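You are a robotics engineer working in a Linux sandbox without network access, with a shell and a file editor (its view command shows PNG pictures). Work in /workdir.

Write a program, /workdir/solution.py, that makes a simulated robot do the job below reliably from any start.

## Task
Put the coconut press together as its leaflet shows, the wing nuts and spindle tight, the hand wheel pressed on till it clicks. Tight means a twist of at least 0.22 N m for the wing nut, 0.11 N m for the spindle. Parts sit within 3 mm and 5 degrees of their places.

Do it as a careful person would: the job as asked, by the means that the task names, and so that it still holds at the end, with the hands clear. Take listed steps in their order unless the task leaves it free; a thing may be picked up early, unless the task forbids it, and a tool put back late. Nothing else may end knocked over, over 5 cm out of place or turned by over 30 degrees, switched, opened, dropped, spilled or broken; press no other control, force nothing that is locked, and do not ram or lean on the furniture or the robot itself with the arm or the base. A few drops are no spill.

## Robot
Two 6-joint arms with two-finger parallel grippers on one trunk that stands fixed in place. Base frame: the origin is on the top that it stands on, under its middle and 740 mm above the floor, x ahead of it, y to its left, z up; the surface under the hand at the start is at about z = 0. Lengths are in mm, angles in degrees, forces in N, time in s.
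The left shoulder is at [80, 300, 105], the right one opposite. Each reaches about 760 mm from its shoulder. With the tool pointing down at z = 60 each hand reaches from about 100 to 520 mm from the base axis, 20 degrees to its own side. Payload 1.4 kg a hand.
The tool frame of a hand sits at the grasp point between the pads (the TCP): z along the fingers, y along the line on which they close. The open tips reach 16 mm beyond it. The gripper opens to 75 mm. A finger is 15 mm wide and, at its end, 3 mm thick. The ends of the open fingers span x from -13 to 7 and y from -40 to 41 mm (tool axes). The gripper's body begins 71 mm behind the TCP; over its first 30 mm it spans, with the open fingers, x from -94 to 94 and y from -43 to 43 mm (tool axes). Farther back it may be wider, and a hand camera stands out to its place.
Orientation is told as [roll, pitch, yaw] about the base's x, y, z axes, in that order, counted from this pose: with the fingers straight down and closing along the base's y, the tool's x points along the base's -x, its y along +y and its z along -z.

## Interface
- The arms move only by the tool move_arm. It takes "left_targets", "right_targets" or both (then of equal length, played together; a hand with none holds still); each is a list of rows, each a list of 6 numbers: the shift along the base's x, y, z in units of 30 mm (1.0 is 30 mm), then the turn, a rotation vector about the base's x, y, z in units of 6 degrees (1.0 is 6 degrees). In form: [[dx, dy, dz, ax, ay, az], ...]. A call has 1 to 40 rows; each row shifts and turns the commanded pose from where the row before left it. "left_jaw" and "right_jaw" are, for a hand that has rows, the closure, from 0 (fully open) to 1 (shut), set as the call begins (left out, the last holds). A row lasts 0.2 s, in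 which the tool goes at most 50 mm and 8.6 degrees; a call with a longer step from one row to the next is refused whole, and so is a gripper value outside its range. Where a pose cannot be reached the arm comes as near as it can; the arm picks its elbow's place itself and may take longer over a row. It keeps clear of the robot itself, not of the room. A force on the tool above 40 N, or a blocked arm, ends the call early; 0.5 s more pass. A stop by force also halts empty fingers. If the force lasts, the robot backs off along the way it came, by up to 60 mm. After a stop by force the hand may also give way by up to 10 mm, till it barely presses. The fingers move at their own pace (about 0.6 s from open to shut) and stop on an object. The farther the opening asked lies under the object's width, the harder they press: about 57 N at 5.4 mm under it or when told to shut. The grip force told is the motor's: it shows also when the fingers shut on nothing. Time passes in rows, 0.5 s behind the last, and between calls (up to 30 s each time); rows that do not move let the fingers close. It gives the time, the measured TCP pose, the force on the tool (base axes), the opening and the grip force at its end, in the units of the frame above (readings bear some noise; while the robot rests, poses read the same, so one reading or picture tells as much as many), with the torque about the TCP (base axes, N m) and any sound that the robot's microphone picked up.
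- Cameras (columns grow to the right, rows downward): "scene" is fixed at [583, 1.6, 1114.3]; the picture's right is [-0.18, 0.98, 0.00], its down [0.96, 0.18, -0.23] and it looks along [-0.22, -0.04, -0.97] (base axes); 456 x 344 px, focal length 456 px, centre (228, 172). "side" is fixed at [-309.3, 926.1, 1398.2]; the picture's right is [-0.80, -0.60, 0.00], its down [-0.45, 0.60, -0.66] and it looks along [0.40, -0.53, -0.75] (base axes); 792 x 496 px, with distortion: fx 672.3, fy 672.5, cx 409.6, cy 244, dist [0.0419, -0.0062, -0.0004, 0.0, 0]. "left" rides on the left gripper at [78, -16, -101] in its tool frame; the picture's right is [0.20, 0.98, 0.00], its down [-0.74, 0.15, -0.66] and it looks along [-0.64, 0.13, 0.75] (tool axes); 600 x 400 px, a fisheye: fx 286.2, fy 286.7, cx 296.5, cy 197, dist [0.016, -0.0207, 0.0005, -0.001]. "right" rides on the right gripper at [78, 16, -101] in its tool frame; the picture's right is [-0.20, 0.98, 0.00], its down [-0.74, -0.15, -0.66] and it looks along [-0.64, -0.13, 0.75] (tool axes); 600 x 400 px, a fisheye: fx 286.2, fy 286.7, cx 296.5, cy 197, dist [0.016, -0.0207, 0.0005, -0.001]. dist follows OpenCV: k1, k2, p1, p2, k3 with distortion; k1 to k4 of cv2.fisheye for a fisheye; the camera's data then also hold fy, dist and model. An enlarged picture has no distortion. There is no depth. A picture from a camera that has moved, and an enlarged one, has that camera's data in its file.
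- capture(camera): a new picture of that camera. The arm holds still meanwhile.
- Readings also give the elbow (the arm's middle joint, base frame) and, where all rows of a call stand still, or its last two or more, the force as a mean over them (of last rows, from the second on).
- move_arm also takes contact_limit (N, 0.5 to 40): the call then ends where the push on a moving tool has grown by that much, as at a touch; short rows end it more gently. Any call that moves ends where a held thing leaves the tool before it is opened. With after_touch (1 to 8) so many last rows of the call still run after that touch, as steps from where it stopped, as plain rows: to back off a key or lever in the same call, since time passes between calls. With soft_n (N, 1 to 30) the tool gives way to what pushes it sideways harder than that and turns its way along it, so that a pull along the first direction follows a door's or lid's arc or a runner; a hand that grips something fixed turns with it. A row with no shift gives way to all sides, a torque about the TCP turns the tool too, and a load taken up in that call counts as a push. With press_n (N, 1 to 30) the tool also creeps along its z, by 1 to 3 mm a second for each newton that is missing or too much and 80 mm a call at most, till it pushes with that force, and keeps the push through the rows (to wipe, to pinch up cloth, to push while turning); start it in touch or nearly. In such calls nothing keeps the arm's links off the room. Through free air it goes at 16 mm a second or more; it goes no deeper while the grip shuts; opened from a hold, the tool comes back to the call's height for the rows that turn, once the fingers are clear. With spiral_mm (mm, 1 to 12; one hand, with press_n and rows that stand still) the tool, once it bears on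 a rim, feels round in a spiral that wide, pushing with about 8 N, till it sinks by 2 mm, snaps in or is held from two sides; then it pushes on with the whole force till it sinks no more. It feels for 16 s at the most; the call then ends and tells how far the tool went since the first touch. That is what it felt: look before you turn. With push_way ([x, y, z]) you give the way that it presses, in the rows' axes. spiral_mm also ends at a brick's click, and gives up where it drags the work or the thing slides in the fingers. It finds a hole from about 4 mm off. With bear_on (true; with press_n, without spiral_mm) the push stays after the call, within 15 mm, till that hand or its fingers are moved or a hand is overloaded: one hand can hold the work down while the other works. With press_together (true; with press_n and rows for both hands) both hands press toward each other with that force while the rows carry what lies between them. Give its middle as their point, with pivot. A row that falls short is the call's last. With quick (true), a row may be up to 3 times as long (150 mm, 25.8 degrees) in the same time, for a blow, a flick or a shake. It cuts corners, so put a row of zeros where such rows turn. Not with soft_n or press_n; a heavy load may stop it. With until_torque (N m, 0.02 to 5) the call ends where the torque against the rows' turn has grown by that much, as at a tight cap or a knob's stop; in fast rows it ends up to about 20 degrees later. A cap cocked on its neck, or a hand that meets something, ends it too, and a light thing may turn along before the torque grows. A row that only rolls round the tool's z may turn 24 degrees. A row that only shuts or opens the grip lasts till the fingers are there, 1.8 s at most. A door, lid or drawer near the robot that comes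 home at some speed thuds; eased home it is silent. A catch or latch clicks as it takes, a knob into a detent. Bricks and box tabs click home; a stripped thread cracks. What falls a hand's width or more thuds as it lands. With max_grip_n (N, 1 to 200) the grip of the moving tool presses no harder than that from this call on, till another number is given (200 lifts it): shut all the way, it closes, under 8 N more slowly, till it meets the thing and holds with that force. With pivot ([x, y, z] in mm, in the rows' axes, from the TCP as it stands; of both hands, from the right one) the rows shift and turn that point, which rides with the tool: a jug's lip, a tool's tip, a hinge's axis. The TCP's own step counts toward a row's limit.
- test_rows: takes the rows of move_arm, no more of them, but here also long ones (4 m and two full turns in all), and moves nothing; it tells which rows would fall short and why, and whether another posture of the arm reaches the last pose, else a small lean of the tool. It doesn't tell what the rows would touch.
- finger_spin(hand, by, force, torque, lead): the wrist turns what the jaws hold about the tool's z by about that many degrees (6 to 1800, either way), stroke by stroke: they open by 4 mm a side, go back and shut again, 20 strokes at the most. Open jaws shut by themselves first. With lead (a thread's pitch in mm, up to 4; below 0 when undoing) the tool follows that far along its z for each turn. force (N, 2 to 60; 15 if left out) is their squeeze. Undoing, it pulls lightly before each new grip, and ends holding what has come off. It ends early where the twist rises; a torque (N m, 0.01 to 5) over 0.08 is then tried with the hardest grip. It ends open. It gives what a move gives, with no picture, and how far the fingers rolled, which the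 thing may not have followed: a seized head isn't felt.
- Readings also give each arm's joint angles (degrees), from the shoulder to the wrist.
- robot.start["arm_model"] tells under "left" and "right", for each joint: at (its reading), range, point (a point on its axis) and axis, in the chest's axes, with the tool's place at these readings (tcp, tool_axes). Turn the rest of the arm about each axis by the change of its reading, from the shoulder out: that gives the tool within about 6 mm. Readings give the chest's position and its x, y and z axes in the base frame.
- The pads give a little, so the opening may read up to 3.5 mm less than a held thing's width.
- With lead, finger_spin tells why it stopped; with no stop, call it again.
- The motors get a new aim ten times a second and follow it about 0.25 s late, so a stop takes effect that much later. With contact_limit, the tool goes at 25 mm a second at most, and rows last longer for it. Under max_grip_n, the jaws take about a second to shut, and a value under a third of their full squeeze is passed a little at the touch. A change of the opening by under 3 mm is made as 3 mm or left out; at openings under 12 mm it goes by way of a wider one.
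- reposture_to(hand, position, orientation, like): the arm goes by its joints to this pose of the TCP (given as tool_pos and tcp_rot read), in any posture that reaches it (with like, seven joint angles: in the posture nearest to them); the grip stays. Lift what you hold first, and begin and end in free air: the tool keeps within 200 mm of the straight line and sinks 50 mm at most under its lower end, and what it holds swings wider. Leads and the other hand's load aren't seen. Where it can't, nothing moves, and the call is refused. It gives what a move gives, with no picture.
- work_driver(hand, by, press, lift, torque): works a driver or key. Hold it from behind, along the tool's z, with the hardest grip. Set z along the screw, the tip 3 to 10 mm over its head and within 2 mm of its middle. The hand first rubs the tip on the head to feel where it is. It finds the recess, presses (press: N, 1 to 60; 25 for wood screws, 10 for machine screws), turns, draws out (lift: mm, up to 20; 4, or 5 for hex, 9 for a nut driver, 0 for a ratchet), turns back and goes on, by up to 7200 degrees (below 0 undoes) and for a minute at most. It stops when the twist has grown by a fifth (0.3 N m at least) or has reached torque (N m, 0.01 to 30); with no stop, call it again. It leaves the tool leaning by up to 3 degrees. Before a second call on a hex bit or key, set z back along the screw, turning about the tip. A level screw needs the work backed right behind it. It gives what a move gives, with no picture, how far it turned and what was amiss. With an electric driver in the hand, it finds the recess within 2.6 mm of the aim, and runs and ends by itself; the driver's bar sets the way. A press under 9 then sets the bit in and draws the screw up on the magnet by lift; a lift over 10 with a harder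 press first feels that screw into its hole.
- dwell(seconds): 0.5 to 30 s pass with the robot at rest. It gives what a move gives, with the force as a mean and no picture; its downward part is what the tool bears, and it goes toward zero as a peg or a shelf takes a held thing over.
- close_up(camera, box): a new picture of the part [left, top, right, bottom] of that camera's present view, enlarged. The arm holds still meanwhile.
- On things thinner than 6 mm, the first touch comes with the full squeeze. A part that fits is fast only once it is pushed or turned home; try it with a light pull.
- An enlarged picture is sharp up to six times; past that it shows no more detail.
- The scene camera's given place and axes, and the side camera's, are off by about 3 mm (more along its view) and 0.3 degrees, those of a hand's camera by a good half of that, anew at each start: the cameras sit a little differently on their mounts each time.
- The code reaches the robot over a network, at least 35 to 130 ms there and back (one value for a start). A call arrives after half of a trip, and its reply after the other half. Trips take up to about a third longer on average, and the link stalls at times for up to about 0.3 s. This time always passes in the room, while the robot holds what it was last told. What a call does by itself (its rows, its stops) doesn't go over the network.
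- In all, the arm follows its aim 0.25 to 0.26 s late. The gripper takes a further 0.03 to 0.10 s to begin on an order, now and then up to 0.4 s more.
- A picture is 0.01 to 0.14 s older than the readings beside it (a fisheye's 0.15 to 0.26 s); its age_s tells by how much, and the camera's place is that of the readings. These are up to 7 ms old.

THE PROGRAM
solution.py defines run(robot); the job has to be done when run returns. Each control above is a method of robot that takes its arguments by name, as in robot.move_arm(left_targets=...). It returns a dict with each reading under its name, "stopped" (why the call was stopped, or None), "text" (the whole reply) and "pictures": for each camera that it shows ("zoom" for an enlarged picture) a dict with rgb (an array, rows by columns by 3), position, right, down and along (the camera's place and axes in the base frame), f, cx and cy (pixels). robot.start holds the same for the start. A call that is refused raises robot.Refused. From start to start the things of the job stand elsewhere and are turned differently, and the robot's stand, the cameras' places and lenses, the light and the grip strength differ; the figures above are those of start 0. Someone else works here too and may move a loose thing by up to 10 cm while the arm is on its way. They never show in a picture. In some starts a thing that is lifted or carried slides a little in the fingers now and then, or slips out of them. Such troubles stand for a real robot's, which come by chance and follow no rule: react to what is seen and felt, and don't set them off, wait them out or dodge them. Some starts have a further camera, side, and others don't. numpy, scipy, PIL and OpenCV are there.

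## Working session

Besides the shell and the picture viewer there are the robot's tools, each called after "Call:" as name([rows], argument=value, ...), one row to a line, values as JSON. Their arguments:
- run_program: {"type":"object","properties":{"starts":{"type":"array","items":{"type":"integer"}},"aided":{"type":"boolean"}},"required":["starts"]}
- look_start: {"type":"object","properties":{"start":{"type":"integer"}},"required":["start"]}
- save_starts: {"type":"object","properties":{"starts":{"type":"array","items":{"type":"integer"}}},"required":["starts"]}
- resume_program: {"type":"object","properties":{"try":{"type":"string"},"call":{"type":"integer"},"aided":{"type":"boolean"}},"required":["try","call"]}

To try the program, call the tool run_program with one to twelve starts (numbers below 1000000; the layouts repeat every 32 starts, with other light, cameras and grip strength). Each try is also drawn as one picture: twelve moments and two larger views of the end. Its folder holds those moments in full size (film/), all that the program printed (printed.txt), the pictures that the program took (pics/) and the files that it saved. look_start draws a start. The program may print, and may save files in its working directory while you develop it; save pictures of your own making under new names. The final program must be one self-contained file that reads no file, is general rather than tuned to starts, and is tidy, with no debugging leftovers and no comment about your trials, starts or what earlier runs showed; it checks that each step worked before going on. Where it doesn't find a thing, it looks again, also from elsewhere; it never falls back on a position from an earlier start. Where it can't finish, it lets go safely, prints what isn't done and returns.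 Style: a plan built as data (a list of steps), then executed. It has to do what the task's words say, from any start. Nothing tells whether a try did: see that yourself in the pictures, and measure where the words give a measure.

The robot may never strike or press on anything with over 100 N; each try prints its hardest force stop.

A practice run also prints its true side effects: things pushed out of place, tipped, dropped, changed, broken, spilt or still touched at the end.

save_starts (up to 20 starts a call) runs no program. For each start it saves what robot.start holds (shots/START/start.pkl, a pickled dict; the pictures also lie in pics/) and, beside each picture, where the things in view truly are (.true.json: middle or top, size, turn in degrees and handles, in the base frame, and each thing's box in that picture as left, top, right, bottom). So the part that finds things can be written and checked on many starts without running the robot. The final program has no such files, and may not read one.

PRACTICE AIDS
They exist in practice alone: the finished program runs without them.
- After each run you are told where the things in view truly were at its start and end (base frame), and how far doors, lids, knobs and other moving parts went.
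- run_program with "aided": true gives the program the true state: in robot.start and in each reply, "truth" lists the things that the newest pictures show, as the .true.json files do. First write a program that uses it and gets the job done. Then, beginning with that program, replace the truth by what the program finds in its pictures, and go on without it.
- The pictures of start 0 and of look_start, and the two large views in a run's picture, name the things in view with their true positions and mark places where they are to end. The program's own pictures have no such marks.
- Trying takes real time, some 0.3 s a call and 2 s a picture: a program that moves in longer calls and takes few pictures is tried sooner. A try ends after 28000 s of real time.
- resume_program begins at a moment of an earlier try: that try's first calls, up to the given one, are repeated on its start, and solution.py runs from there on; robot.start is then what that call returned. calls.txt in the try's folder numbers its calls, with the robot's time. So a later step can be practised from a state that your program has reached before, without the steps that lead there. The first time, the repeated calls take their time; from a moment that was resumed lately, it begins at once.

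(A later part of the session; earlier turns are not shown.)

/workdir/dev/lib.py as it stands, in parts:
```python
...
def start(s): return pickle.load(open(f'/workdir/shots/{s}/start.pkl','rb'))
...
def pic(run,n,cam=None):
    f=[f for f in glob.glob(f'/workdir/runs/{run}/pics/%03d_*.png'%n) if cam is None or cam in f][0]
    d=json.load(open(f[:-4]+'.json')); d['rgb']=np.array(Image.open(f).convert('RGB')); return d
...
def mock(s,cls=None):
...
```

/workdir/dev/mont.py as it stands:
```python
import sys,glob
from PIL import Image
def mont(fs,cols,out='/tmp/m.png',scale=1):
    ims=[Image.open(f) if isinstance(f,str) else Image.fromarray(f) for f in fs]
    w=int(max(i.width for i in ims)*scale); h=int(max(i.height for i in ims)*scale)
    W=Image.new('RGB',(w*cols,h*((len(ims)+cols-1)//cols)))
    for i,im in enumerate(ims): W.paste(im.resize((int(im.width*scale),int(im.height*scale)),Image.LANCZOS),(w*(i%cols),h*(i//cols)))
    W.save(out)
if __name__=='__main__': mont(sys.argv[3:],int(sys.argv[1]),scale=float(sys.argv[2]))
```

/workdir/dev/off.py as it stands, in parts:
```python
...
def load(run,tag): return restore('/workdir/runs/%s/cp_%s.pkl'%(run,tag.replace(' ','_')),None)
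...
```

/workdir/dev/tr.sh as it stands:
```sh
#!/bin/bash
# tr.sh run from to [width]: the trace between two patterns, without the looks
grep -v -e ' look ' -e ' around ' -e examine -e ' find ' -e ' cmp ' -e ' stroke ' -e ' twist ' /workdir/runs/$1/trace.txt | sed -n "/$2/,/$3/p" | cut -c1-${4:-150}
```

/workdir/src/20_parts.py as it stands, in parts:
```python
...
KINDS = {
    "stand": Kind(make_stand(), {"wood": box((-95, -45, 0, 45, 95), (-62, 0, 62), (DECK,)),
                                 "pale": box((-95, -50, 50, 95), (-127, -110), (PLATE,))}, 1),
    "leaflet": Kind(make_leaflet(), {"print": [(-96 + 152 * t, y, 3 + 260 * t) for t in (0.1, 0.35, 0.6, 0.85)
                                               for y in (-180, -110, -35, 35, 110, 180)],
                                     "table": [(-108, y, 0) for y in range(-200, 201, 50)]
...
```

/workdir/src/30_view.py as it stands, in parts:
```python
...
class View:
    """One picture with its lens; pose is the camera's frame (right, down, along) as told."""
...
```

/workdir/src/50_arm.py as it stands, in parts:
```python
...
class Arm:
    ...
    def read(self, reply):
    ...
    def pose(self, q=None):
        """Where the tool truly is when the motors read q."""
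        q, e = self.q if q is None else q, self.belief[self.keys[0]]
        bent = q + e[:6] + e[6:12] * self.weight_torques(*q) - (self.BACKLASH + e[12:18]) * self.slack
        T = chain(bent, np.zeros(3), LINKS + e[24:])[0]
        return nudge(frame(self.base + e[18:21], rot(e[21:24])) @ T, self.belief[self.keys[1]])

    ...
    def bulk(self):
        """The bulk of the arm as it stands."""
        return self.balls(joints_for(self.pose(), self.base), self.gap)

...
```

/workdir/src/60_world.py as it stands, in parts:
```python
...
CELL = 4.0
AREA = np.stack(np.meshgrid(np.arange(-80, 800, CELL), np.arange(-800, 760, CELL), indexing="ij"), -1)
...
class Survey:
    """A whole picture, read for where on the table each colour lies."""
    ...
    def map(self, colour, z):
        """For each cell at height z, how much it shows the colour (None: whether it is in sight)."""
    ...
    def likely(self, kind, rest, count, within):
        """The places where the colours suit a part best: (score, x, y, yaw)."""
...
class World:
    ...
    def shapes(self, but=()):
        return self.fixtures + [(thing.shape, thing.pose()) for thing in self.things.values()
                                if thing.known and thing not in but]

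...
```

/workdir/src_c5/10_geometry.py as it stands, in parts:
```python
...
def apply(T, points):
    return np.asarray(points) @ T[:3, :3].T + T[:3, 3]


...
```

```bash
cd /workdir && dev/tr.sh 031_start62 'CHECKPOINT sieve' 'NEVER' 170 | head -60; grep -n "spindle" runs/031_start66/trace.txt | cut -c1-140 | head -30
```

```text
204 235 CHECKPOINT sieve 204
204 235 clutter [228.00 520.00 0.00] [556.00 744.00 90.00]
204 235 choose sieve pan left 3.27 16 10.00 [355.88 93.06 56.20]
210 244 settle 0 [-1.02 -0.51 -0.80 0.13 0.39 -0.54]
212 246 settle 0 [-0.57 -1.44 -0.74 -0.09 0.17 -0.20]
213 248 gripped sieve 15.10 29.40
215 250 hold sieve 15.10 29.90 [0.05 -1.40 -0.20 0.08 0.05 0.01]
216 255 stopped stopped in row 18 (left hand): the held thing left the tool; the commanded pose is now the measured one
216 255 TROUBLE sieve the arm was stopped: stopped in row 18 (left hand): the held thing left the tool; the commanded pose is now the measured one glide:1089 < drive:1660
221 269 TROUBLE sieve the sieve is not in the hand as it was check_hold:1965 < measure:1971 < bring:2013 < lay_down:2098 < unload:2118 < recover:2125
222 269 lose sieve [128.93 622.38]
225 278 explore [364.00 68.00] 0.99 left ['sieve']
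227 278 explore [640.00 204.00] 0.98 None ['sieve']
227 278 explore [636.00 -28.00] 0.97 None ['sieve']
228 287 explore [132.00 612.00] 0.91 left ['sieve']
230 287 explore [616.00 88.00] 0.84 None ['sieve']
231 295 explore [60.00 -288.00] 0.82 left ['sieve']
233 295 explore [56.00 300.00] 0.78 None ['sieve']
234 301 explore [540.00 288.00] 0.71 left ['sieve']
237 307 explore [288.00 116.00] 0.68 left ['sieve']
240 311 explore [420.00 8.00] 0.60 left ['sieve']
242 311 clutter [228.00 520.00 0.00] [556.00 744.00 90.00]
257 340 clutter [228.00 524.00 0.00] [552.00 744.00 90.00]
259 351 explore [288.00 0.00] 0.65 left ['sieve']
262 355 explore [432.00 132.00] 0.63 left ['sieve']
266 370 explore [688.00 -92.00] 0.57 right ['sieve']
268 370 explore [708.00 132.00] 0.54 None ['sieve']
270 383 explore [692.00 268.00] 0.53 left ['sieve']
274 397 explore [12.00 -4.00] 0.47 right ['sieve']
278 411 explore [428.00 452.00] 0.46 left ['sieve']
282 425 explore [576.00 -76.00] 0.44 right ['sieve']
284 425 explore [48.00 384.00] 0.43 None ['sieve']
286 440 explore [28.00 -224.00] 0.40 left ['sieve']
289 447 explore [572.00 172.00] 0.39 left ['sieve']
291 447 explore [76.00 -360.00] 0.36 None ['sieve']
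291 447 explore [688.00 32.00] 0.36 None ['sieve']
293 461 explore [364.00 -344.00] 0.33 right ['sieve']
296 469 explore [56.00 232.00] 0.33 right ['sieve']
300 482 explore [88.00 552.00] 0.30 left ['sieve']
303 490 explore [332.00 128.00] 0.28 left ['sieve']
307 502 explore [580.00 32.00] 0.27 left ['sieve']
310 506 explore [400.00 20.00] 0.24 left ['sieve']
314 519 explore [696.00 -328.00] 0.22 right ['sieve']
316 519 clutter [228.00 524.00 0.00] [552.00 744.00 90.00]
316 519 TROUBLE sieve the sieve is not on the table attempt:2329 < do:2345
328 546 lose sieve [358.23 94.15]
329 552 explore [360.00 96.00] 0.94 left ['sieve']
332 555 explore [368.00 8.00] 0.52 left ['sieve']
335 559 explore [280.00 112.00] 0.47 left ['sieve']
338 561 explore [440.00 120.00] 0.45 left ['sieve']
341 564 explore [288.00 20.00] 0.26 left ['sieve']
344 570 explore [684.00 476.00] 0.23 left ['sieve']
347 576 explore [440.00 32.00] 0.21 left ['sieve']
350 579 explore [352.00 156.00] 0.21 left ['sieve']
353 583 explore [484.00 272.00] 0.20 left ['sieve']
357 597 explore [280.00 -192.00] 0.18 right ['sieve']
359 597 clutter [228.00 524.00 0.00] [540.00 744.00 90.00]
374 627 clutter [228.00 524.00 0.00] [540.00 744.00 90.00]
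376 638 explore [360.00 80.00] 0.30 left ['sieve']
380 651 explore [312.00 -256.00] 0.30 right ['sieve']
36:27 15 examine scene spindle 0.41 0.67 82 [486.33 170.51 -0.00] ov0023
37:28 15 examine scene spindle 0.91 0.31 38 [432.74 58.42 82.50] ov0024
38:29 15 examine scene spindle 0.85 0.24 28 [426.33 9.49 82.50] ov0025
39:29 15 find scene spindle 0 [0.30 0.30 0.28]
40:31 15 examine side spindle 0.48 0.89 185 [490.42 -119.07 -97.50] ov0026
41:32 15 examine side spindle 0.40 0.57 147 [541.67 486.42 -157.50] ov0027
42:33 15 examine side spindle 0.57 0.23 49 [504.93 -55.16 -97.50] ov0028
43:33 15 find side spindle 0 [0.50 0.49 0.46]
54:50 34 examine scene spindle 0.64 0.63 79 [503.26 153.49 90.00] ov0039
55:51 34 examine scene spindle 0.69 0.40 53 [288.00 432.00 90.00] ov0040
56:52 34 examine scene spindle 0.81 0.27 32 [430.33 60.84 -97.50] ov0041
57:52 34 find scene spindle 0.12 [0.30 0.29 0.28]
58:54 34 examine side spindle 0.45 0.34 65 [540.09 -466.42 7.50] ov0042
59:55 34 examine side spindle 0.32 0.36 65 [607.07 -472.09 -172.50] ov0043
60:56 34 examine side spindle 0.00 0.00 0 [596.00 -472.09 -0.00] ov0044
61:56 34 find side spindle 0 [0.41 0.40 0.35]
64:63 48 examine scene spindle 0.88 0.31 37 [430.33 58.42 82.50] ov0047
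65:64 48 examine scene spindle 0.00 0.00 0 [295.16 -452.09 180.00] ov0048
66:65 48 examine scene spindle 0.91 0.26 31 [426.33 19.16 82.50] ov0049
67:65 48 find scene spindle 0 [0.30 0.30 0.28]
68:67 48 examine side spindle 0.73 0.34 73 [345.58 -134.33 -0.00] ov0050
69:68 48 examine side spindle 0.38 0.53 146 [538.33 550.33 -135.00] ov0051
70:69 48 examine side spindle 0.00 0.07 17 [75.16 11.16 -157.50] ov0052
71:69 48 find side spindle 0 [0.28 0.26 0.26]
72:74 59 examine scene spindle 0.44 0.41 45 [107.91 -470.51 172.50] ov0053
73:75 59 examine scene spindle 0.90 0.31 37 [430.33 58.42 82.50] ov0054
74:76 59 examine scene spindle 0.78 0.26 31 [426.33 19.16 82.50] ov0055
75:76 59 find scene spindle 0 [0.31 0.31 0.30]
76:78 59 examine side spindle 0.22 0.82 202 [121.58 8.93 -67.50] ov0056
77:79 59 examine side spindle 0.73 0.34 73 [345.58 -134.33 -0.00] ov0057
```

```bash
cd /workdir && ls runs/031_start62 | grep -v '^ov' | head -30; ls runs/031_start62/film; ls runs/031_start66/pics | head -5
```

```text
calls.txt
cp_beaker.pkl
cp_begun.pkl
cp_end.pkl
cp_pan.pkl
cp_sieve.pkl
film
film.png
moves.pkl
pics
printed.txt
solution.py
trace.txt
00_0s.png
01_21s.png
02_85s.png
03_199s.png
04_311s.png
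05_426s.png
06_604s.png
07_665s.png
08_836s.png
09_965s.png
10_1057s.png
11_1242s.png
000_left.json
000_left.png
000_right.json
000_right.png
000_scene.json
```

```bash
cd /workdir && grep -n -e "spindle" -e explore runs/031_start66/trace.txt | cut -c1-140 | sed -n 31,90p; python3 dev/mont.py 2 1 runs/031_start66/pics/000_scene.png runs/031_start66/pics/000_side.png runs/031_start66/ov0048.jpg runs/031_start62/film/05_426s.png
```

```text
78:80 59 examine side spindle 0.62 0.36 84 [658.42 344.74 -172.50] ov0058
79:80 59 find side spindle 0 [0.29 0.27 0.26]
161:123 142 explore [324.00 -8.00] 0.99 right ['spindle']
170:126 142 examine right spindle 0.78 0.21 58 [395.91 -234.42 -165.00] ov0141
171:127 142 examine right spindle 0.35 0.18 52 [363.07 -231.91 -60.00] ov0142
172:128 142 examine right spindle 0.19 0.31 83 [402.42 -243.07 -120.00] ov0143
173:128 142 find right spindle 0 [0.32 0.31 0.26]
174:128 142 explore [596.00 -8.00] 0.99 None ['spindle']
175:128 142 explore [588.00 140.00] 0.97 None ['spindle']
176:129 152 explore [608.00 -148.00] 0.95 right ['spindle']
185:132 152 examine right spindle 0.53 0.38 110 [508.09 -84.84 90.00] ov0152
186:133 152 examine right spindle 0.59 0.39 113 [508.09 -99.07 90.00] ov0153
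187:134 152 examine right spindle 0.35 0.25 68 [483.91 -146.42 -0.00] ov0154
188:134 152 find right spindle 0 [0.25 0.24 0.22]
189:134 152 explore [60.00 304.00] 0.81 None ['spindle']
190:134 152 explore [56.00 -308.00] 0.79 None ['spindle']
191:136 168 explore [388.00 72.00] 0.71 left ['spindle']
197:139 168 examine left spindle 0.23 0.98 271 [206.33 -3.26 82.50] ov0160
198:140 168 examine left spindle 0.63 0.19 51 [152.84 285.67 52.50] ov0161
199:141 168 examine left spindle 0.42 0.20 55 [166.51 233.49 127.50] ov0162
200:141 168 find left spindle 0 [0.36 0.35 0.33]
201:142 176 explore [-12.00 4.00] 0.63 left ['spindle']
208:144 176 find left spindle 0 []
209:146 189 explore [484.00 168.00] 0.63 left ['spindle']
215:149 189 examine left spindle 0.55 0.27 77 [187.26 301.58 135.00] ov0174
216:150 189 examine left spindle 0.48 0.29 77 [193.67 317.49 -127.50] ov0175
217:151 189 examine left spindle 0.69 0.13 38 [219.26 280.00 -30.00] ov0176
218:151 189 find left spindle 0 [0.39 0.28 0.24]
219:153 204 explore [380.00 -76.00] 0.62 right ['spindle']
228:156 204 examine right spindle 0.54 0.16 48 [150.42 -274.42 45.00] ov0185
229:157 204 examine right spindle 0.58 0.36 106 [178.51 -238.33 45.00] ov0186
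230:158 204 examine right spindle 0.28 0.91 238 [220.84 -6.51 82.50] ov0187
231:158 204 find right spindle 0 [0.34 0.29 0.28]
246:158 204 cmp spindle UNKNOWN
249:158 204 explore [656.00 72.00] 0.61 None ['spindle']
250:160 220 explore [268.00 64.00] 0.61 left ['spindle']
255:163 220 examine left spindle 0.54 0.42 120 [133.58 188.84 135.00] ov0192
256:164 220 examine left spindle 0.54 0.42 117 [134.51 187.07 135.00] ov0193
257:165 220 examine left spindle 0.24 0.96 247 [223.26 33.67 -97.50] ov0194
258:165 220 find left spindle 0 [0.30 0.27 0.25]
259:167 236 explore [540.00 -84.00] 0.57 right ['spindle']
267:170 236 examine right spindle 0.36 0.37 112 [484.93 -355.26 135.00] ov0202
268:171 236 examine right spindle 0.58 0.36 105 [332.84 -208.00 -150.00] ov0203
269:172 236 examine right spindle 0.42 0.39 113 [351.91 -194.51 -150.00] ov0204
270:172 236 find right spindle 0 [0.36 0.28 0.27]
271:174 251 explore [204.00 364.00] 0.57 left ['spindle']
273:176 251 find left spindle 0 []
274:178 265 explore [256.00 -64.00] 0.56 right ['spindle']
284:181 265 examine right spindle 0.39 0.41 113 [141.67 -241.49 -120.00] ov0215
285:182 265 examine right spindle 0.37 0.45 126 [139.16 -246.51 -120.00] ov0216
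286:183 265 examine right spindle 0.21 0.96 280 [210.33 29.58 -97.50] ov0217
287:183 265 find right spindle 0 [0.31 0.25 0.23]
288:183 265 explore [664.00 -72.00] 0.50 None ['spindle']
289:185 280 explore [536.00 56.00] 0.48 left ['spindle']
294:188 280 examine left spindle 0.43 0.42 116 [365.58 160.84 142.50] ov0222
295:189 280 examine left spindle 0.46 0.42 116 [375.91 152.93 142.50] ov0223
296:190 280 examine left spindle 0.56 0.34 94 [401.58 100.74 -7.50] ov0224
297:190 280 find left spindle 0 [0.28 0.24 0.24]
298:191 289 explore [636.00 196.00] 0.48 left ['spindle']
305:194 289 examine left spindle 0.30 0.60 164 [568.74 235.16 7.50] ov0231
```

View /tmp/m.png

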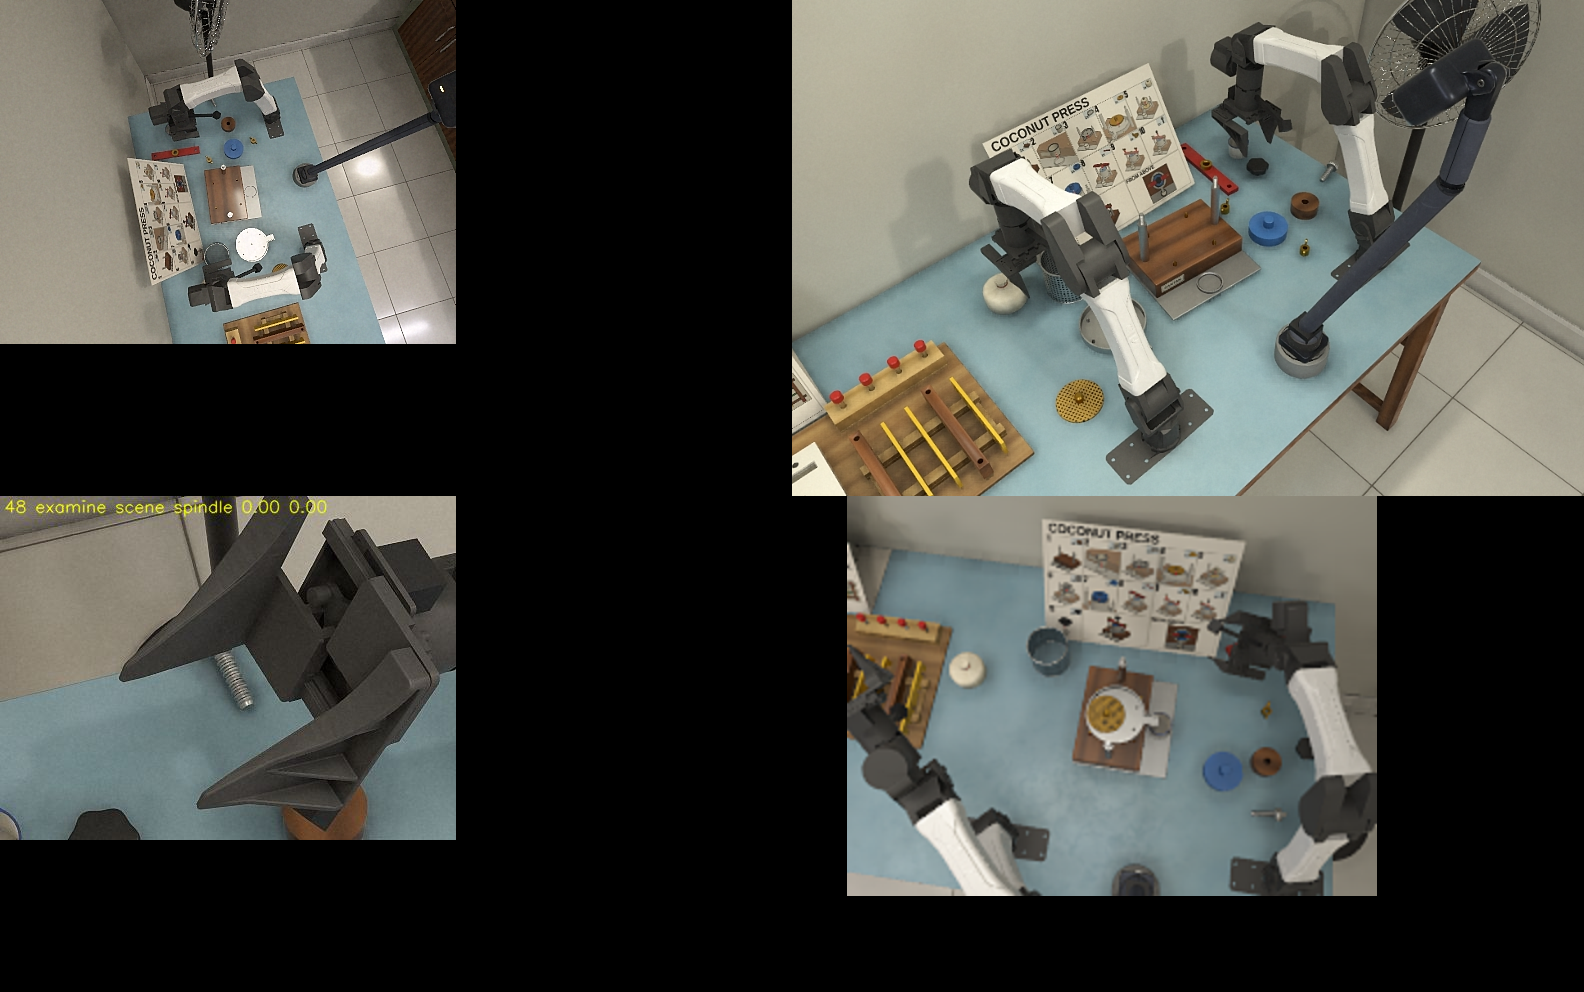

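```bash
cd /workdir && cat > dev/spin_rank.py <<'E'
# rank of the true spindle among the survey's candidates, on the start pictures of shots and runs
exec(open('/workdir/dev/off.py').read())
import os,sys
def cases():
    for s in range(32): yield s,start(s)['pictures']
    for d in sorted(glob.glob('/workdir/runs/03*_start*')):
        r=os.path.basename(d); P={}
        for c in ('scene','side'):
            if os.path.exists(d+'/pics/000_%s.png'%c): P[c]=pic(r,0,c)
        yield int(r.split('start')[1]),P
def surveys():
    for s,P in cases():
        w=mock(s%32); W=w.world
        if not W['spindle'].known: continue
        at=W['spindle'].pose(); at=apply(at,W['spindle'].shape.centre)[:2]; W['spindle'].local=None
        st=start(s%32)
        for a in w.arms: a.read(st)
        for c in ('scene','side'):
            if c in P:
                v=View(P[c]); yield s,c,at,Survey(v,v.pose,W.shapes(),np.vstack([a.bulk() for a in w.arms])),W
if __name__=='__main__':
    out=[]
    for s,c,at,sv,W in surveys():
        i=tuple(np.round((at-AREA[0,0])/CELL).astype(int))
        if sv.map(None,8.0)[i]<.5: continue
        L=sv.likely(KINDS['spindle'],KINDS['spindle'].rests[0],12,np.ones(AREA.shape[:2]))
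        r=[k for k,l in enumerate(L) if np.hypot(*(np.array(l[1:3])-at))<25]
        out.append('%d%s:%s(%.2f/%.2f)'%(s,c[1],r[0] if r else '-',L[r[0]][0] if r else 0,max(l[0] for k,l in enumerate(L) if k not in r)))
    print(' '.join(out))
E
time python3 dev/spin_rank.py
```

```text
0c:0(0.72/0.45) 1c:0(0.70/0.45) 1i:0(0.55/0.40) 2c:9(0.25/0.31) 3i:0(0.70/0.47) 4c:0(0.74/0.40) 4i:0(0.73/0.55) 5c:0(0.68/0.40) 5i:-(0.00/0.43) 6c:0(0.73/0.42) 6i:0(0.65/0.41) 7c:0(0.64/0.47) 7i:0(0.53/0.43) 10c:0(0.76/0.49) 11c:0(0.68/0.53) 11i:0(0.59/0.44) 12i:0(0.53/0.36) 13i:0(0.67/0.45) 14c:0(0.69/0.54) 14i:0(0.57/0.43) 15c:0(0.56/0.52) 15i:0(0.59/0.36) 16c:0(0.61/0.46) 16i:0(0.48/0.42) 17c:0(0.71/0.47) 17i:0(0.71/0.40) 18c:0(0.57/0.51) 19c:0(0.67/0.64) 20c:0(0.67/0.50) 20i:0(0.68/0.47) 21c:0(0.54/0.36) 21i:1(0.42/0.51) 22c:2(0.40/0.48) 23i:3(0.44/0.50) 24c:0(0.69/0.46) 25c:0(0.56/0.43) 25i:0(0.63/0.47) 26i:0(0.61/0.53) 27i:0(0.65/0.43) 28c:0(0.74/0.45) 28i:0(0.77/0.45) 29c:0(0.67/0.50) 29i:0(0.73/0.50) 30c:0(0.66/0.45) 31c:0(0.71/0.44) 31i:0(0.63/0.49) 44i:0(0.71/0.43) 45c:0(0.71/0.48) 45i:1(0.50/0.56) 46i:0(0.72/0.49) 47c:0(0.58/0.58) 47i:0(0.59/0.44) 48c:0(0.42/0.42) 48i:0(0.53/0.46) 49c:0(0.67/0.49) 49i:0(0.71/0.54) 50c:0(0.68/0.42) 50i:0(0.59/0.43) 51c:0(0.74/0.46) 52c:0(0.55/0.44) 52i:0(0.74/0.46) 53c:0(0.47/0.39) 53i:0(0.43/0.33) 54c:10(0.34/0.50) 55i:0(0.57/0.48) 56c:0(0.62/0.49) 57c:0(0.60/0.40) 58i:0(0.51/0.33) 59c:0(0.60/0.56) 59i:0(0.67/0.44) 60c:0(0.72/0.56) 60i:0(0.74/0.43) 61c:0(0.74/0.50) 61i:0(0.70/0.39) 62c:0(0.70/0.48) 62i:0(0.62/0.44) 63c:0(0.63/0.61) 63i:0(0.67/0.48) 64c:0(0.63/0.46) 64i:1(0.51/0.54) 65c:0(0.62/0.41) 65i:0(0.68/0.45) 67i:6(0.33/0.43)
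real	0m40.419s
user	0m39.945s
sys	0m0.454s
```

```bash
cd /workdir && grep -l "left the tool" runs/*/trace.txt; for f in $(grep -l "left the tool" runs/0[23]*/trace.txt); do echo "== $f"; grep -v -e ' around ' -e examine -e ' cmp ' -e ' stroke ' -e ' twist ' -e ' look ' $f | grep -B3 -A9 -m1 "stopped.*left the tool" | cut -c1-130; done | head -120
```

```text
runs/026_start12/trace.txt
runs/030_start44/trace.txt
runs/030_start48/trace.txt
runs/031_start58/trace.txt
runs/031_start62/trace.txt
== runs/026_start12/trace.txt
911 1551 settle 4 [0.79 -8.18 0.40 -1.51 -4.41 -7.87]
912 1553 gripped wheel 51.00 55.40
914 1555 hold wheel 51.00 54.80 [1.04 -1.12 -1.05 0.68 -0.32 -4.82]
915 1557 stopped stopped in row 3 (right hand): the held thing left the tool; the commanded pose is now the measured one
== runs/030_start44/trace.txt
330 321 settle 0 [0.46 0.52 0.58 -0.09 -0.19 0.14]
332 323 settle 0 [1.23 -0.06 -0.02 0.15 -0.12 0.19]
333 325 gripped piston 23.00 32.60
334 328 stopped stopped in row 7 (left hand): the held thing left the tool; the commanded pose is now the measured one
334 328 TROUBLE piston the arm was stopped: stopped in row 7 (left hand): the held thing left the tool; the commanded pose is now 
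335 328 lose piston [167.28 -195.81]
340 348 explore [228.00 0.00] 0.99 right ['piston']
343 348 find right piston 0.72 [0.80]
346 352 choose piston cylinder right 2.64 24 30.00 [235.79 31.14 106.86]
352 360 settle 0 [-0.12 0.62 -0.59 0.06 0.03 -0.07]
354 362 settle 0 [0.26 0.24 0.65 -0.23 0.15 -0.32]
355 364 gripped piston 23.00 32.40
357 366 hold piston 23.00 32.60 [-0.20 -0.23 -0.13 -0.03 -0.01 -0.09]
== runs/030_start48/trace.txt
219 261 settle 0 [-0.12 -0.61 0.33 0.15 -0.18 -0.27]
220 264 gripped sieve 15.00 29.20
222 266 hold sieve 15.00 29.10 [-0.08 -0.81 -0.24 0.09 0.03 0.03]
223 269 stopped stopped in row 8 (left hand): the held thing left the tool; the commanded pose is now the measured one
223 269 TROUBLE sieve the arm was stopped: stopped in row 8 (left hand): the held thing left the tool; the commanded pose is now t
224 269 lose sieve [313.94 408.61]
227 277 explore [352.00 60.00] 0.99 left ['sieve']
229 277 find left sieve 0 []
229 277 explore [648.00 152.00] 0.99 None ['sieve']
229 277 explore [636.00 -32.00] 0.98 None ['sieve']
230 285 explore [304.00 404.00] 0.88 left ['sieve']
233 285 find left sieve 0.67 [0.68]
236 287 choose sieve pan left 3.22 16 20.00 [326.69 54.04 56.38]
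== runs/031_start58/trace.txt
301 281 settle 0 [0.01 -0.44 -0.62 0.11 0.16 0.00]
302 284 gripped cylinder 3.40 46.70
304 286 hold cylinder 3.40 46.50 [0.51 -1.03 -0.29 0.38 -0.16 -0.49]
305 288 stopped stopped in row 5 (left hand): the held thing left the tool; the commanded pose is now the measured one
305 288 TROUBLE cylinder the arm was stopped: stopped in row 5 (left hand): the held thing left the tool; the commanded pose is no
306 288 lose cylinder [395.46 144.04]
310 305 explore [280.00 -16.00] 0.99 right ['cylinder']
315 305 find right cylinder 0 [0.31 0.27 0.22]
315 305 explore [592.00 104.00] 0.99 None ['cylinder']
315 305 explore [592.00 -72.00] 0.99 None ['cylinder']
315 305 explore [60.00 296.00] 0.84 None ['cylinder']
315 305 explore [40.00 -352.00] 0.83 None ['cylinder']
317 327 explore [352.00 72.00] 0.80 left ['cylinder']
== runs/031_start62/trace.txt
212 246 settle 0 [-0.57 -1.44 -0.74 -0.09 0.17 -0.20]
213 248 gripped sieve 15.10 29.40
215 250 hold sieve 15.10 29.90 [0.05 -1.40 -0.20 0.08 0.05 0.01]
216 255 stopped stopped in row 18 (left hand): the held thing left the tool; the commanded pose is now the measured one
216 255 TROUBLE sieve the arm was stopped: stopped in row 18 (left hand): the held thing left the tool; the commanded pose is now 
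221 269 TROUBLE sieve the sieve is not in the hand as it was check_hold:1965 < measure:1971 < bring:2013 < lay_down:2098 < unload:
222 269 lose sieve [128.93 622.38]
225 278 explore [364.00 68.00] 0.99 left ['sieve']
227 278 find left sieve 0 []
227 278 explore [640.00 204.00] 0.98 None ['sieve']
227 278 explore [636.00 -28.00] 0.97 None ['sieve']
228 287 explore [132.00 612.00] 0.91 left ['sieve']
230 287 find left sieve 0 []
```

```bash
cd /workdir && cat dev/harness.py | head -80; python3 - <<'E'
import pickle
for r in ('030_start44','030_start48','031_start58','031_start62'):
    M=pickle.load(open(f'/workdir/runs/{r}/moves.pkl','rb'))
    print(r,type(M),len(M), M[0] if r=='030_start44' else '')
E
```

```text
# ---- development harness
import pickle, time, traceback, os, sys
np.set_printoptions(precision=2, suppress=True, linewidth=250)
NM = {'press stand':'stand','drip pan':'pan','sieve disc':'sieve','pulp bag':'bag','press cylinder':'cylinder','piston':'piston','enamel beaker':'beaker','spindle block':'block','wing nut':'nut','crossbar':'crossbar','hand wheel':'wheel','spindle':'spindle','press leaflet':'leaflet'}
DEV = dict(n=0, t=0.0, ov=0, truth={}, t0=time.time(), file=None, moves=[], pic=0)
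class Log:
    def __init__(s, robot, first=0):
        s.r = robot; s.start = robot.start; s.Refused = robot.Refused; s.spent = {}; DEV['n'] = first; s.note(robot.start)
    def note(s, r):
        DEV['t'] = r.get('time', DEV['t']); DEV['pic'] += len(r.get('pictures') or {})
        tr = r.get('truth') or []
        if isinstance(tr, dict): tr = tr.get('things', [])
        for nm in {t['name'] for t in tr}:
            if nm in NM: DEV['truth'][NM[nm]] = [(DEV['n'], t) for t in tr if t['name'] == nm]
    def __getattr__(s, n):
        def f(**k):
            t = time.time(); r = getattr(s.r, n)(**k); a = s.spent.setdefault(n, [0, 0]); a[0] += 1; a[1] += time.time() - t
            DEV['n'] += 1; s.note(r)
            if n not in ('capture', 'close_up'):
                DEV['moves'].append((DEV['n'], n, k, {a: b for a, b in r.items() if a != 'pictures'}))
                for key in r:
                    if 'sound' in key or 'hear' in key: trace('SOUND', key, r[key])
            return r
        return f
    def save(s):
        pickle.dump(DEV['moves'], open('moves.pkl', 'wb')); print({k: (v[0], round(v[1])) for k, v in s.spent.items()}, 'real', round(time.time() - DEV['t0']), 'cpu', round(time.process_time()), 'sim', DEV['t'])
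def fmt(a):
    if isinstance(a, (float, np.floating)): return '%.2f' % a
    if isinstance(a, (np.ndarray, tuple, list)):
        try: return '[' + ' '.join('%.2f' % v for v in np.ravel(np.array(a, float))) + ']'
        except Exception: pass
    return str(a)
def trace(*a, fit=None, where=False):
    if where: a += (' < '.join('%s:%d' % (x.name, x.lineno) for x in traceback.extract_tb(sys.exc_info()[2])[::-1][:6]),)
    if DEV['file'] is None: DEV['file'] = open('trace.txt', 'w')
    tag = ''
    if fit is not None:
        DEV['ov'] += 1; tag = ' ov%04d' % DEV['ov']
        im = np.ascontiguousarray(fit.view.rgb.clip(0, 255).astype(np.uint8)[..., ::-1])
        p = fit.visible(fit.view, fit.pose, 7)[0]
        for u, v in fit.view.project(p): cv2.circle(im, (int(u * 16), int(v * 16)), 14, (0, 0, 255), -1, cv2.LINE_AA, 4)
        cv2.putText(im, '%d ' % DEV['ov'] + ' '.join(fmt(x) for x in a[:5]), (4, 16), 0, 0.55, (0, 255, 255), 1, cv2.LINE_AA)
        cv2.imwrite('ov%04d.jpg' % DEV['ov'], im, [cv2.IMWRITE_JPEG_QUALITY, 80])
    DEV['file'].write('%d %.0f ' % (DEV['n'], DEV['t']) + ' '.join(fmt(x) for x in a) + tag + '\n'); DEV['file'].flush()
def compare(world, names=None):
    for name, th in world.things.items():
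        if names and name not in names: continue
        tr = DEV['truth'].get(name.split()[-1])
        if not th.known: trace('cmp', name, 'UNKNOWN'); continue
        T = th.pose(); c = apply(T, th.shape.centre)
        if not tr: trace('cmp', name, c, 'no truth'); continue
        n, t = min(tr, key=lambda e: np.linalg.norm(np.array(e[1]['centre']) - c))
        trace('cmp', name, c, 'err', c - t['centre'], 'yaw', yaw_of(T), t['yaw'], 'lean', lean_of(T), t['tilt'], 'at', n)
def shared():
    d = {('g', k): v for k, v in globals().items() if isinstance(v, type) and v.__module__ == Shape.__module__}
    d.update({('k', k): v for k, v in KINDS.items()}); d.update({('s', k): v.shape for k, v in KINDS.items()})
    d.update({('m', 0): ARM_FOOT, ('m', 1): MAST}); return d
def checkpoint(obj, rb, tag):
    ids = {id(v): k for k, v in shared().items()}; ids[id(rb)] = ('r', 0)
    class P(pickle.Pickler):
        def persistent_id(s, o): return ids.get(id(o))
    for arm in obj.arms: arm.reply = {k: v for k, v in arm.reply.items() if k != 'pictures'}
    P(open('cp_%s.pkl' % tag.replace(' ', '_'), 'wb')).dump((DEV['n'], obj)); trace('CHECKPOINT', tag, DEV['n'])
def restore(path, rb):
    d = shared(); d['r', 0] = rb
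    class U(pickle.Unpickler):
        def persistent_load(s, k): return d[k]
    DEV['n'], obj = U(open(path, 'rb')).load(); return obj
030_start44 <class 'list'> 531 (8, 'move_arm', {'left_targets': [[0.12498832036942341, 0.35369451793296586, 0.26276689358809147, 0.20163874521846145, -0.5489624597363092, 0.204525689065456], [0.43366533551896586, 0.773667136556791, 0.40969711576873635, 0.18916691108958616, -1.0565261791138798, 0.5641525568383082], [0.3628805892705581, 0.8210869248340771, 0.4897973624382255, 0.24660923356052775, -1.044226381110548, 0.5804819914605847], [0.2799856934801274, 0.860456497668982, 0.5680766651867856, 0.30203723413612615, -1.030519827384622, 0.5965191436063871], [0.1821931563961319, 0.8882953998319068, 0.6443506088125408, 0.354370329635429, -1.0128576418449138, 0.6118795654703039], [0.0772076537901152, 0.8923539456583967, 0.7150268272540434, 0.36879251398250695, -1.0070823319511326, 0.6863417653805883], [-0.03885650292507232, 0.8917805414632293, 0.7819730509186286, 0.41112907750459526, -0.9904496388472847, 0.6952589071090288], [-0.09721961314348088, 0.4832856701383889, 0.46770210292549735, 0.38092530200103775, -0.7110394418105376, 0.22030403653703848], [-0.14841261000128725, 0.4678176821402171, 0.4913832423347723, 0.4121003735723346, -0.6946325313476907, 0.2289477099609756], [-0.09993129381652276, 0.19898186877300644, 0.3609967772023746, 0.19261359270441578, -0.7086225074762306, 0.05492771797050139], [-0.13189610082089492, 0.18249737422525528, 0.37211235108315655, 0.22320965453241717, -0.6974444979854257, 0.04610818988453991], [-0.21390366693499346, 0.24755842829171115, 0.3814155719674337, 0.32296874794312763, -0.647780081133814, 0.18801961109511814], [-0.24808086868606552, 0.2240569577107408, 0.384834763886128, 0.34249757224003347, -0.6376478781892702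, 0.18698797401309916], [-0.2814935953325668, 0.19781471886036, 0.385146356986858, 0.36143981905495587, -0.6263656003142426, 0.18622386041558425], [-0.31353865814073173, 0.16916337322365962, 0.38302425129643136, 0.3804170215083494, -0.6150507689495407, 0.18579211508528756], [-0.34417267033533677, 0.13804864979399553, 0.3777588501356339, 0.3987438242769679, -0.6026906447082708, 0.18562711250571542], [-0.3727973781467464, 0.104906522480087, 0.36987675260682146, 0.41702415593097336, -0.5902710991455101, 0.18580402776017313], [-0.3994041762543683, 0.0696831844718228, 0.35889917888136247, 0.43461277597174414, -0.5769322996320767, 0.186198774029975], [-0.42343910511744604, 0.032959003445588074, 0.34518262704432534, 0.4520657330448758, -0.5635025766305816, 0.18697962300739326], [-0.4449666277280585, -0.005316635161818795, 0.32850037782820324, 0.46881350478034406, -0.5492951998018977, 0.18801324084849905], [-0.4634162701096841, -0.04449633795806752, 0.30902151400731365, 0.4853185573843326, -0.5349694030680661, 0.18938036432401542], [-0.6822248973905535, -0.13167845630538674, 0.39898683515630184, 0.7145140516363503, -0.7322739130416767, 0.27100703596877185], [-0.3683872470319026, -0.1019150006363058, 0.18945735044499656, 0.38833117484400725, -0.3731139083029604, 0.1443874144897457], [-0.19541090811228515, -0.06310359438786767, 0.0935176716952507, 0.2051406943666646, -0.19535652556013372, 0.07495570038160852], [-0.10328577021874329, -0.035708517490767616, 0.047435225235871785, 0.10888970216706861, -0.10184736481264424, 0.03955536426407671], [-0.057544450731542914, -0.01638512192558892, 0.024502427716024993, 0.06031017138301816, -0.050718362771512975, 0.02898493011899396], [0.0, 0.0, 0.0, 0.0, 0.0, 0.0]]}, {'stopped': None, 'text': "time: 9.5\nleft_tool_pos: [282.3, 522.3, 413.6]\nleft_tcp_rot: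 [178.1, -65.2, -133.1]\nleft_force: [2.5, 0.4, 4.6]\nleft_ft_torque: [-0.13, 0.07, 0.07]\nleft_finger_gap: 74.9\nleft_grip_force: 0.0\nleft_joint angles: [-44.9, -45.0, 0.0, 134.8, -24.5, 90.0, -0.9]\nleft_elbow: [-58.0, 181.8, 291.8]\nright_tool_pos: [399.5, -292.3, 123.0]\nright_tcp_rot: [1.1, 0.4, -0.5]\nright_force: [0.4, 0.0, 0.0]\nright_ft_torque: [-0.02, 0.0, 0.0]\nright_finger_gap: 74.9\nright_grip_force: 0.1\nright_joint angles: [0.6, 25.5, 0.0, 73.8, 81.1, 88.9, 1.1]\nright_elbow: [194.0, -298.9, 343.0]\nleft joints allow a turn about the tool's z of: [110.0, -110.0]\nchest position: [-0.0, 0.1, 105.0]\nchest axes: [[1.0, 0.0, 0.0], [0.0, 1.0, 0.0], [0.0, 0.0, 1.0]]", 'time': 9.5, 'left_tool_pos': [282.3, 522.3, 413.6], 'left_tcp_rot': [178.1, -65.2, -133.1], 'left_force': [2.5, 0.4, 4.6], 'left_ft_torque': [-0.13, 0.07, 0.07], 'left_finger_gap': 74.9, 'left_grip_force': 0.0, 'left_joint angles': [-44.9, -45.0, 0.0, 134.8, -24.5, 90.0, -0.9], 'left_elbow': [-58.0, 181.8, 291.8], 'right_tool_pos': [399.5, -292.3, 123.0], 'right_tcp_rot': [1.1, 0.4, -0.5], 'right_force': [0.4, 0.0, 0.0], 'right_ft_torque': [-0.02, 0.0, 0.0], 'right_finger_gap': 74.9, 'right_grip_force': 0.1, 'right_joint angles': [0.6, 25.5, 0.0, 73.8, 81.1, 88.9, 1.1], 'right_elbow': [194.0, -298.9, 343.0], "left joints allow a turn about the tool's z of": [110.0, -110.0], 'chest position': [-0.0, 0.1, 105.0], 'chest axes': [[1.0, 0.0, 0.0], [0.0, 1.0, 0.0], [0.0, 0.0, 1.0]], 'truth': [{'name': 'press stand', 'centre': [238.0, 5.0, 91.0], 'size': [230.0, 217.0, 182.0], 'yaw': -3.0, 'tilt': 0, 'foot_top_z': [0.0, 182.0]}, {'name': 'drip pan', 'centre': [269.0, 226.0, 10.0], 'size': [132.0, 164.0, 20.0], 'yaw': -102.0, 'tilt': 0, 'foot_top_z': [0.0, 20.0]}, {'name': 'sieve disc', 'centre': [230.0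, 384.0, 11.0], 'size': [86.0, 86.0, 21.0], 'yaw': -109.0, 'tilt': 0, 'foot_top_z': [0.0, 21.0]}, {'name': 'pulp bag', 'centre': [505.0, 365.0, 33.0], 'size': [82.0, 82.0, 65.0], 'yaw': -60.0, 'tilt': 0, 'foot_top_z': [0.0, 65.0]}, {'name': 'press cylinder', 'centre': [437.0, 177.0, 44.0], 'size': [96.0, 96.0, 88.0], 'yaw': -81.0, 'tilt': 0, 'foot_top_z': [0.0, 88.0]}, {'name': 'piston', 'centre': [169.0, -189.0, 23.0], 'size': [87.0, 87.0, 46.0], 'yaw': -147.0, 'tilt': 0, 'foot_top_z': [0.0, 46.0]}, {'name': 'crossbar', 'centre': [545.0, -327.0, 11.0], 'size': [212.0, 32.0, 22.0], 'yaw': 44.0, 'tilt': 0, 'foot_top_z': [0.0, 22.0]}, {'name': 'enamel beaker', 'centre': [376.0, -223.0, 19.0], 'size': [52.0, 52.0, 39.0], 'yaw': 37.0, 'tilt': 0, 'foot_top_z': [0.0, 39.0]}, {'name': 'wing nut', 'centre': [375.0, -309.0, 12.0], 'size': [44.0, 21.0, 24.0], 'yaw': 103.0, 'tilt': 0, 'foot_top_z': [0.0, 24.0]}, {'name': 'wing nut', 'centre': [284.0, -222.0, 12.0], 'size': [44.0, 21.0, 24.0], 'yaw': -120.0, 'tilt': 0, 'foot_top_z': [0.0, 24.0]}, {'name': 'spindle', 'centre': [394.0, -411.0, 12.0], 'size': [28.0, 28.0, 75.0], 'yaw': 131.0, 'tilt': 81, 'foot_top_z': [-8.0, 32.0]}, {'name': 'hand wheel', 'centre': [185.0, -314.0, 13.0], 'size': [53.0, 53.0, 26.0], 'yaw': 179.0, 'tilt': 0, 'foot_top_z': [0.0, 26.0]}, {'name': 'spindle block', 'centre': [260.0, -310.0, 14.0], 'size': [64.0, 64.0, 28.0], 'yaw': 90.0, 'tilt': 0, 'foot_top_z': [0.0, 28.0]}, {'name': 'press leaflet', 'centre': [594.0, 25.0, 133.0], 'size': [420.0, 193.0, 265.0], 'yaw': -90.0, 'tilt': 0, 'foot_top_z': [0.0, 265.0]}, {'name': 'cross divider', 'centre': [290.0, 516.0, 35.0], 'size': [170.0, 6.0, 36.0], 'yaw': 0.0, 'tilt': 0, 'foot_top_z': [17.0, 53.0]}, {'name': 'end wall', 'centre': [290.0, 558.0, 35.0], 'size':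 [198.0, 18.0, 36.0], 'yaw': 0.0, 'tilt': 0, 'foot_top_z': [17.0, 53.0]}]})
030_start48 <class 'list'> 447 
031_start58 <class 'list'> 513 
031_start62 <class 'list'> 254 
```

```bash
cd /workdir && python3 - <<'E'
import pickle
for r in ('030_start44','030_start48','031_start58','031_start62'):
    M=pickle.load(open(f'/workdir/runs/{r}/moves.pkl','rb'))
    k=[i for i,m in enumerate(M) if 'left the tool' in str(m[3].get('stopped'))][0]
    print(r)
    for m in M[k-1:k+3]:
        d=m[3]; print('  ',m[0],m[1],d.get('time'),d.get('left_tool_pos'),d.get('left_finger_gap'),d.get('left_grip_force'),d.get('heard'),str(d.get('stopped'))[:30])
E
```

```text
030_start44
   333 move_arm 325.3 [167.5, -187.1, 50.8] 23.0 32.6 None None
   334 move_arm 328.4 [171.1, -190.2, 94.4] 0.0 42.0 None stopped in row 7 (left hand): 
   336 move_arm 330.3 [170.9, -190.2, 94.3] 46.1 0.0 None None
   337 move_arm 332.2 [170.8, -188.3, 110.7] 46.1 0.0 None None
030_start48
   221 move_arm 265.7 [286.3, 448.4, 61.1] 15.0 29.1 None None
   223 move_arm 269.3 [311.4, 409.5, 84.3] 0.0 38.7 None stopped in row 8 (left hand): 
   225 move_arm 271.1 [311.3, 409.7, 84.3] 38.0 0.0 None None
   226 move_arm 272.7 [311.3, 408.9, 104.6] 38.0 0.0 None None
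031_start58
   303 move_arm 285.5 [470.3, 223.6, 120.6] 3.4 46.5 None None
   305 move_arm 288.2 [430.6, 169.1, 235.3] 0.0 0.6 None stopped in row 5 (left hand): 
   307 move_arm 289.6 [430.6, 169.3, 235.3] 19.0 0.1 None None
   308 move_arm 291.6 [430.2, 168.6, 255.6] 19.0 0.1 None None
031_start62
   214 move_arm 250.0 [258.5, 445.4, 62.6] 15.1 29.9 None None
   216 move_arm 255.2 [358.4, 91.1, 120.6] 0.0 38.4 None stopped in row 18 (left hand):
   218 move_arm 260.9 [359.4, 90.8, 143.4] 0.0 38.9 None None
   219 move_arm 268.8 [140.9, 628.6, 83.3] 0.0 38.7 None None
```

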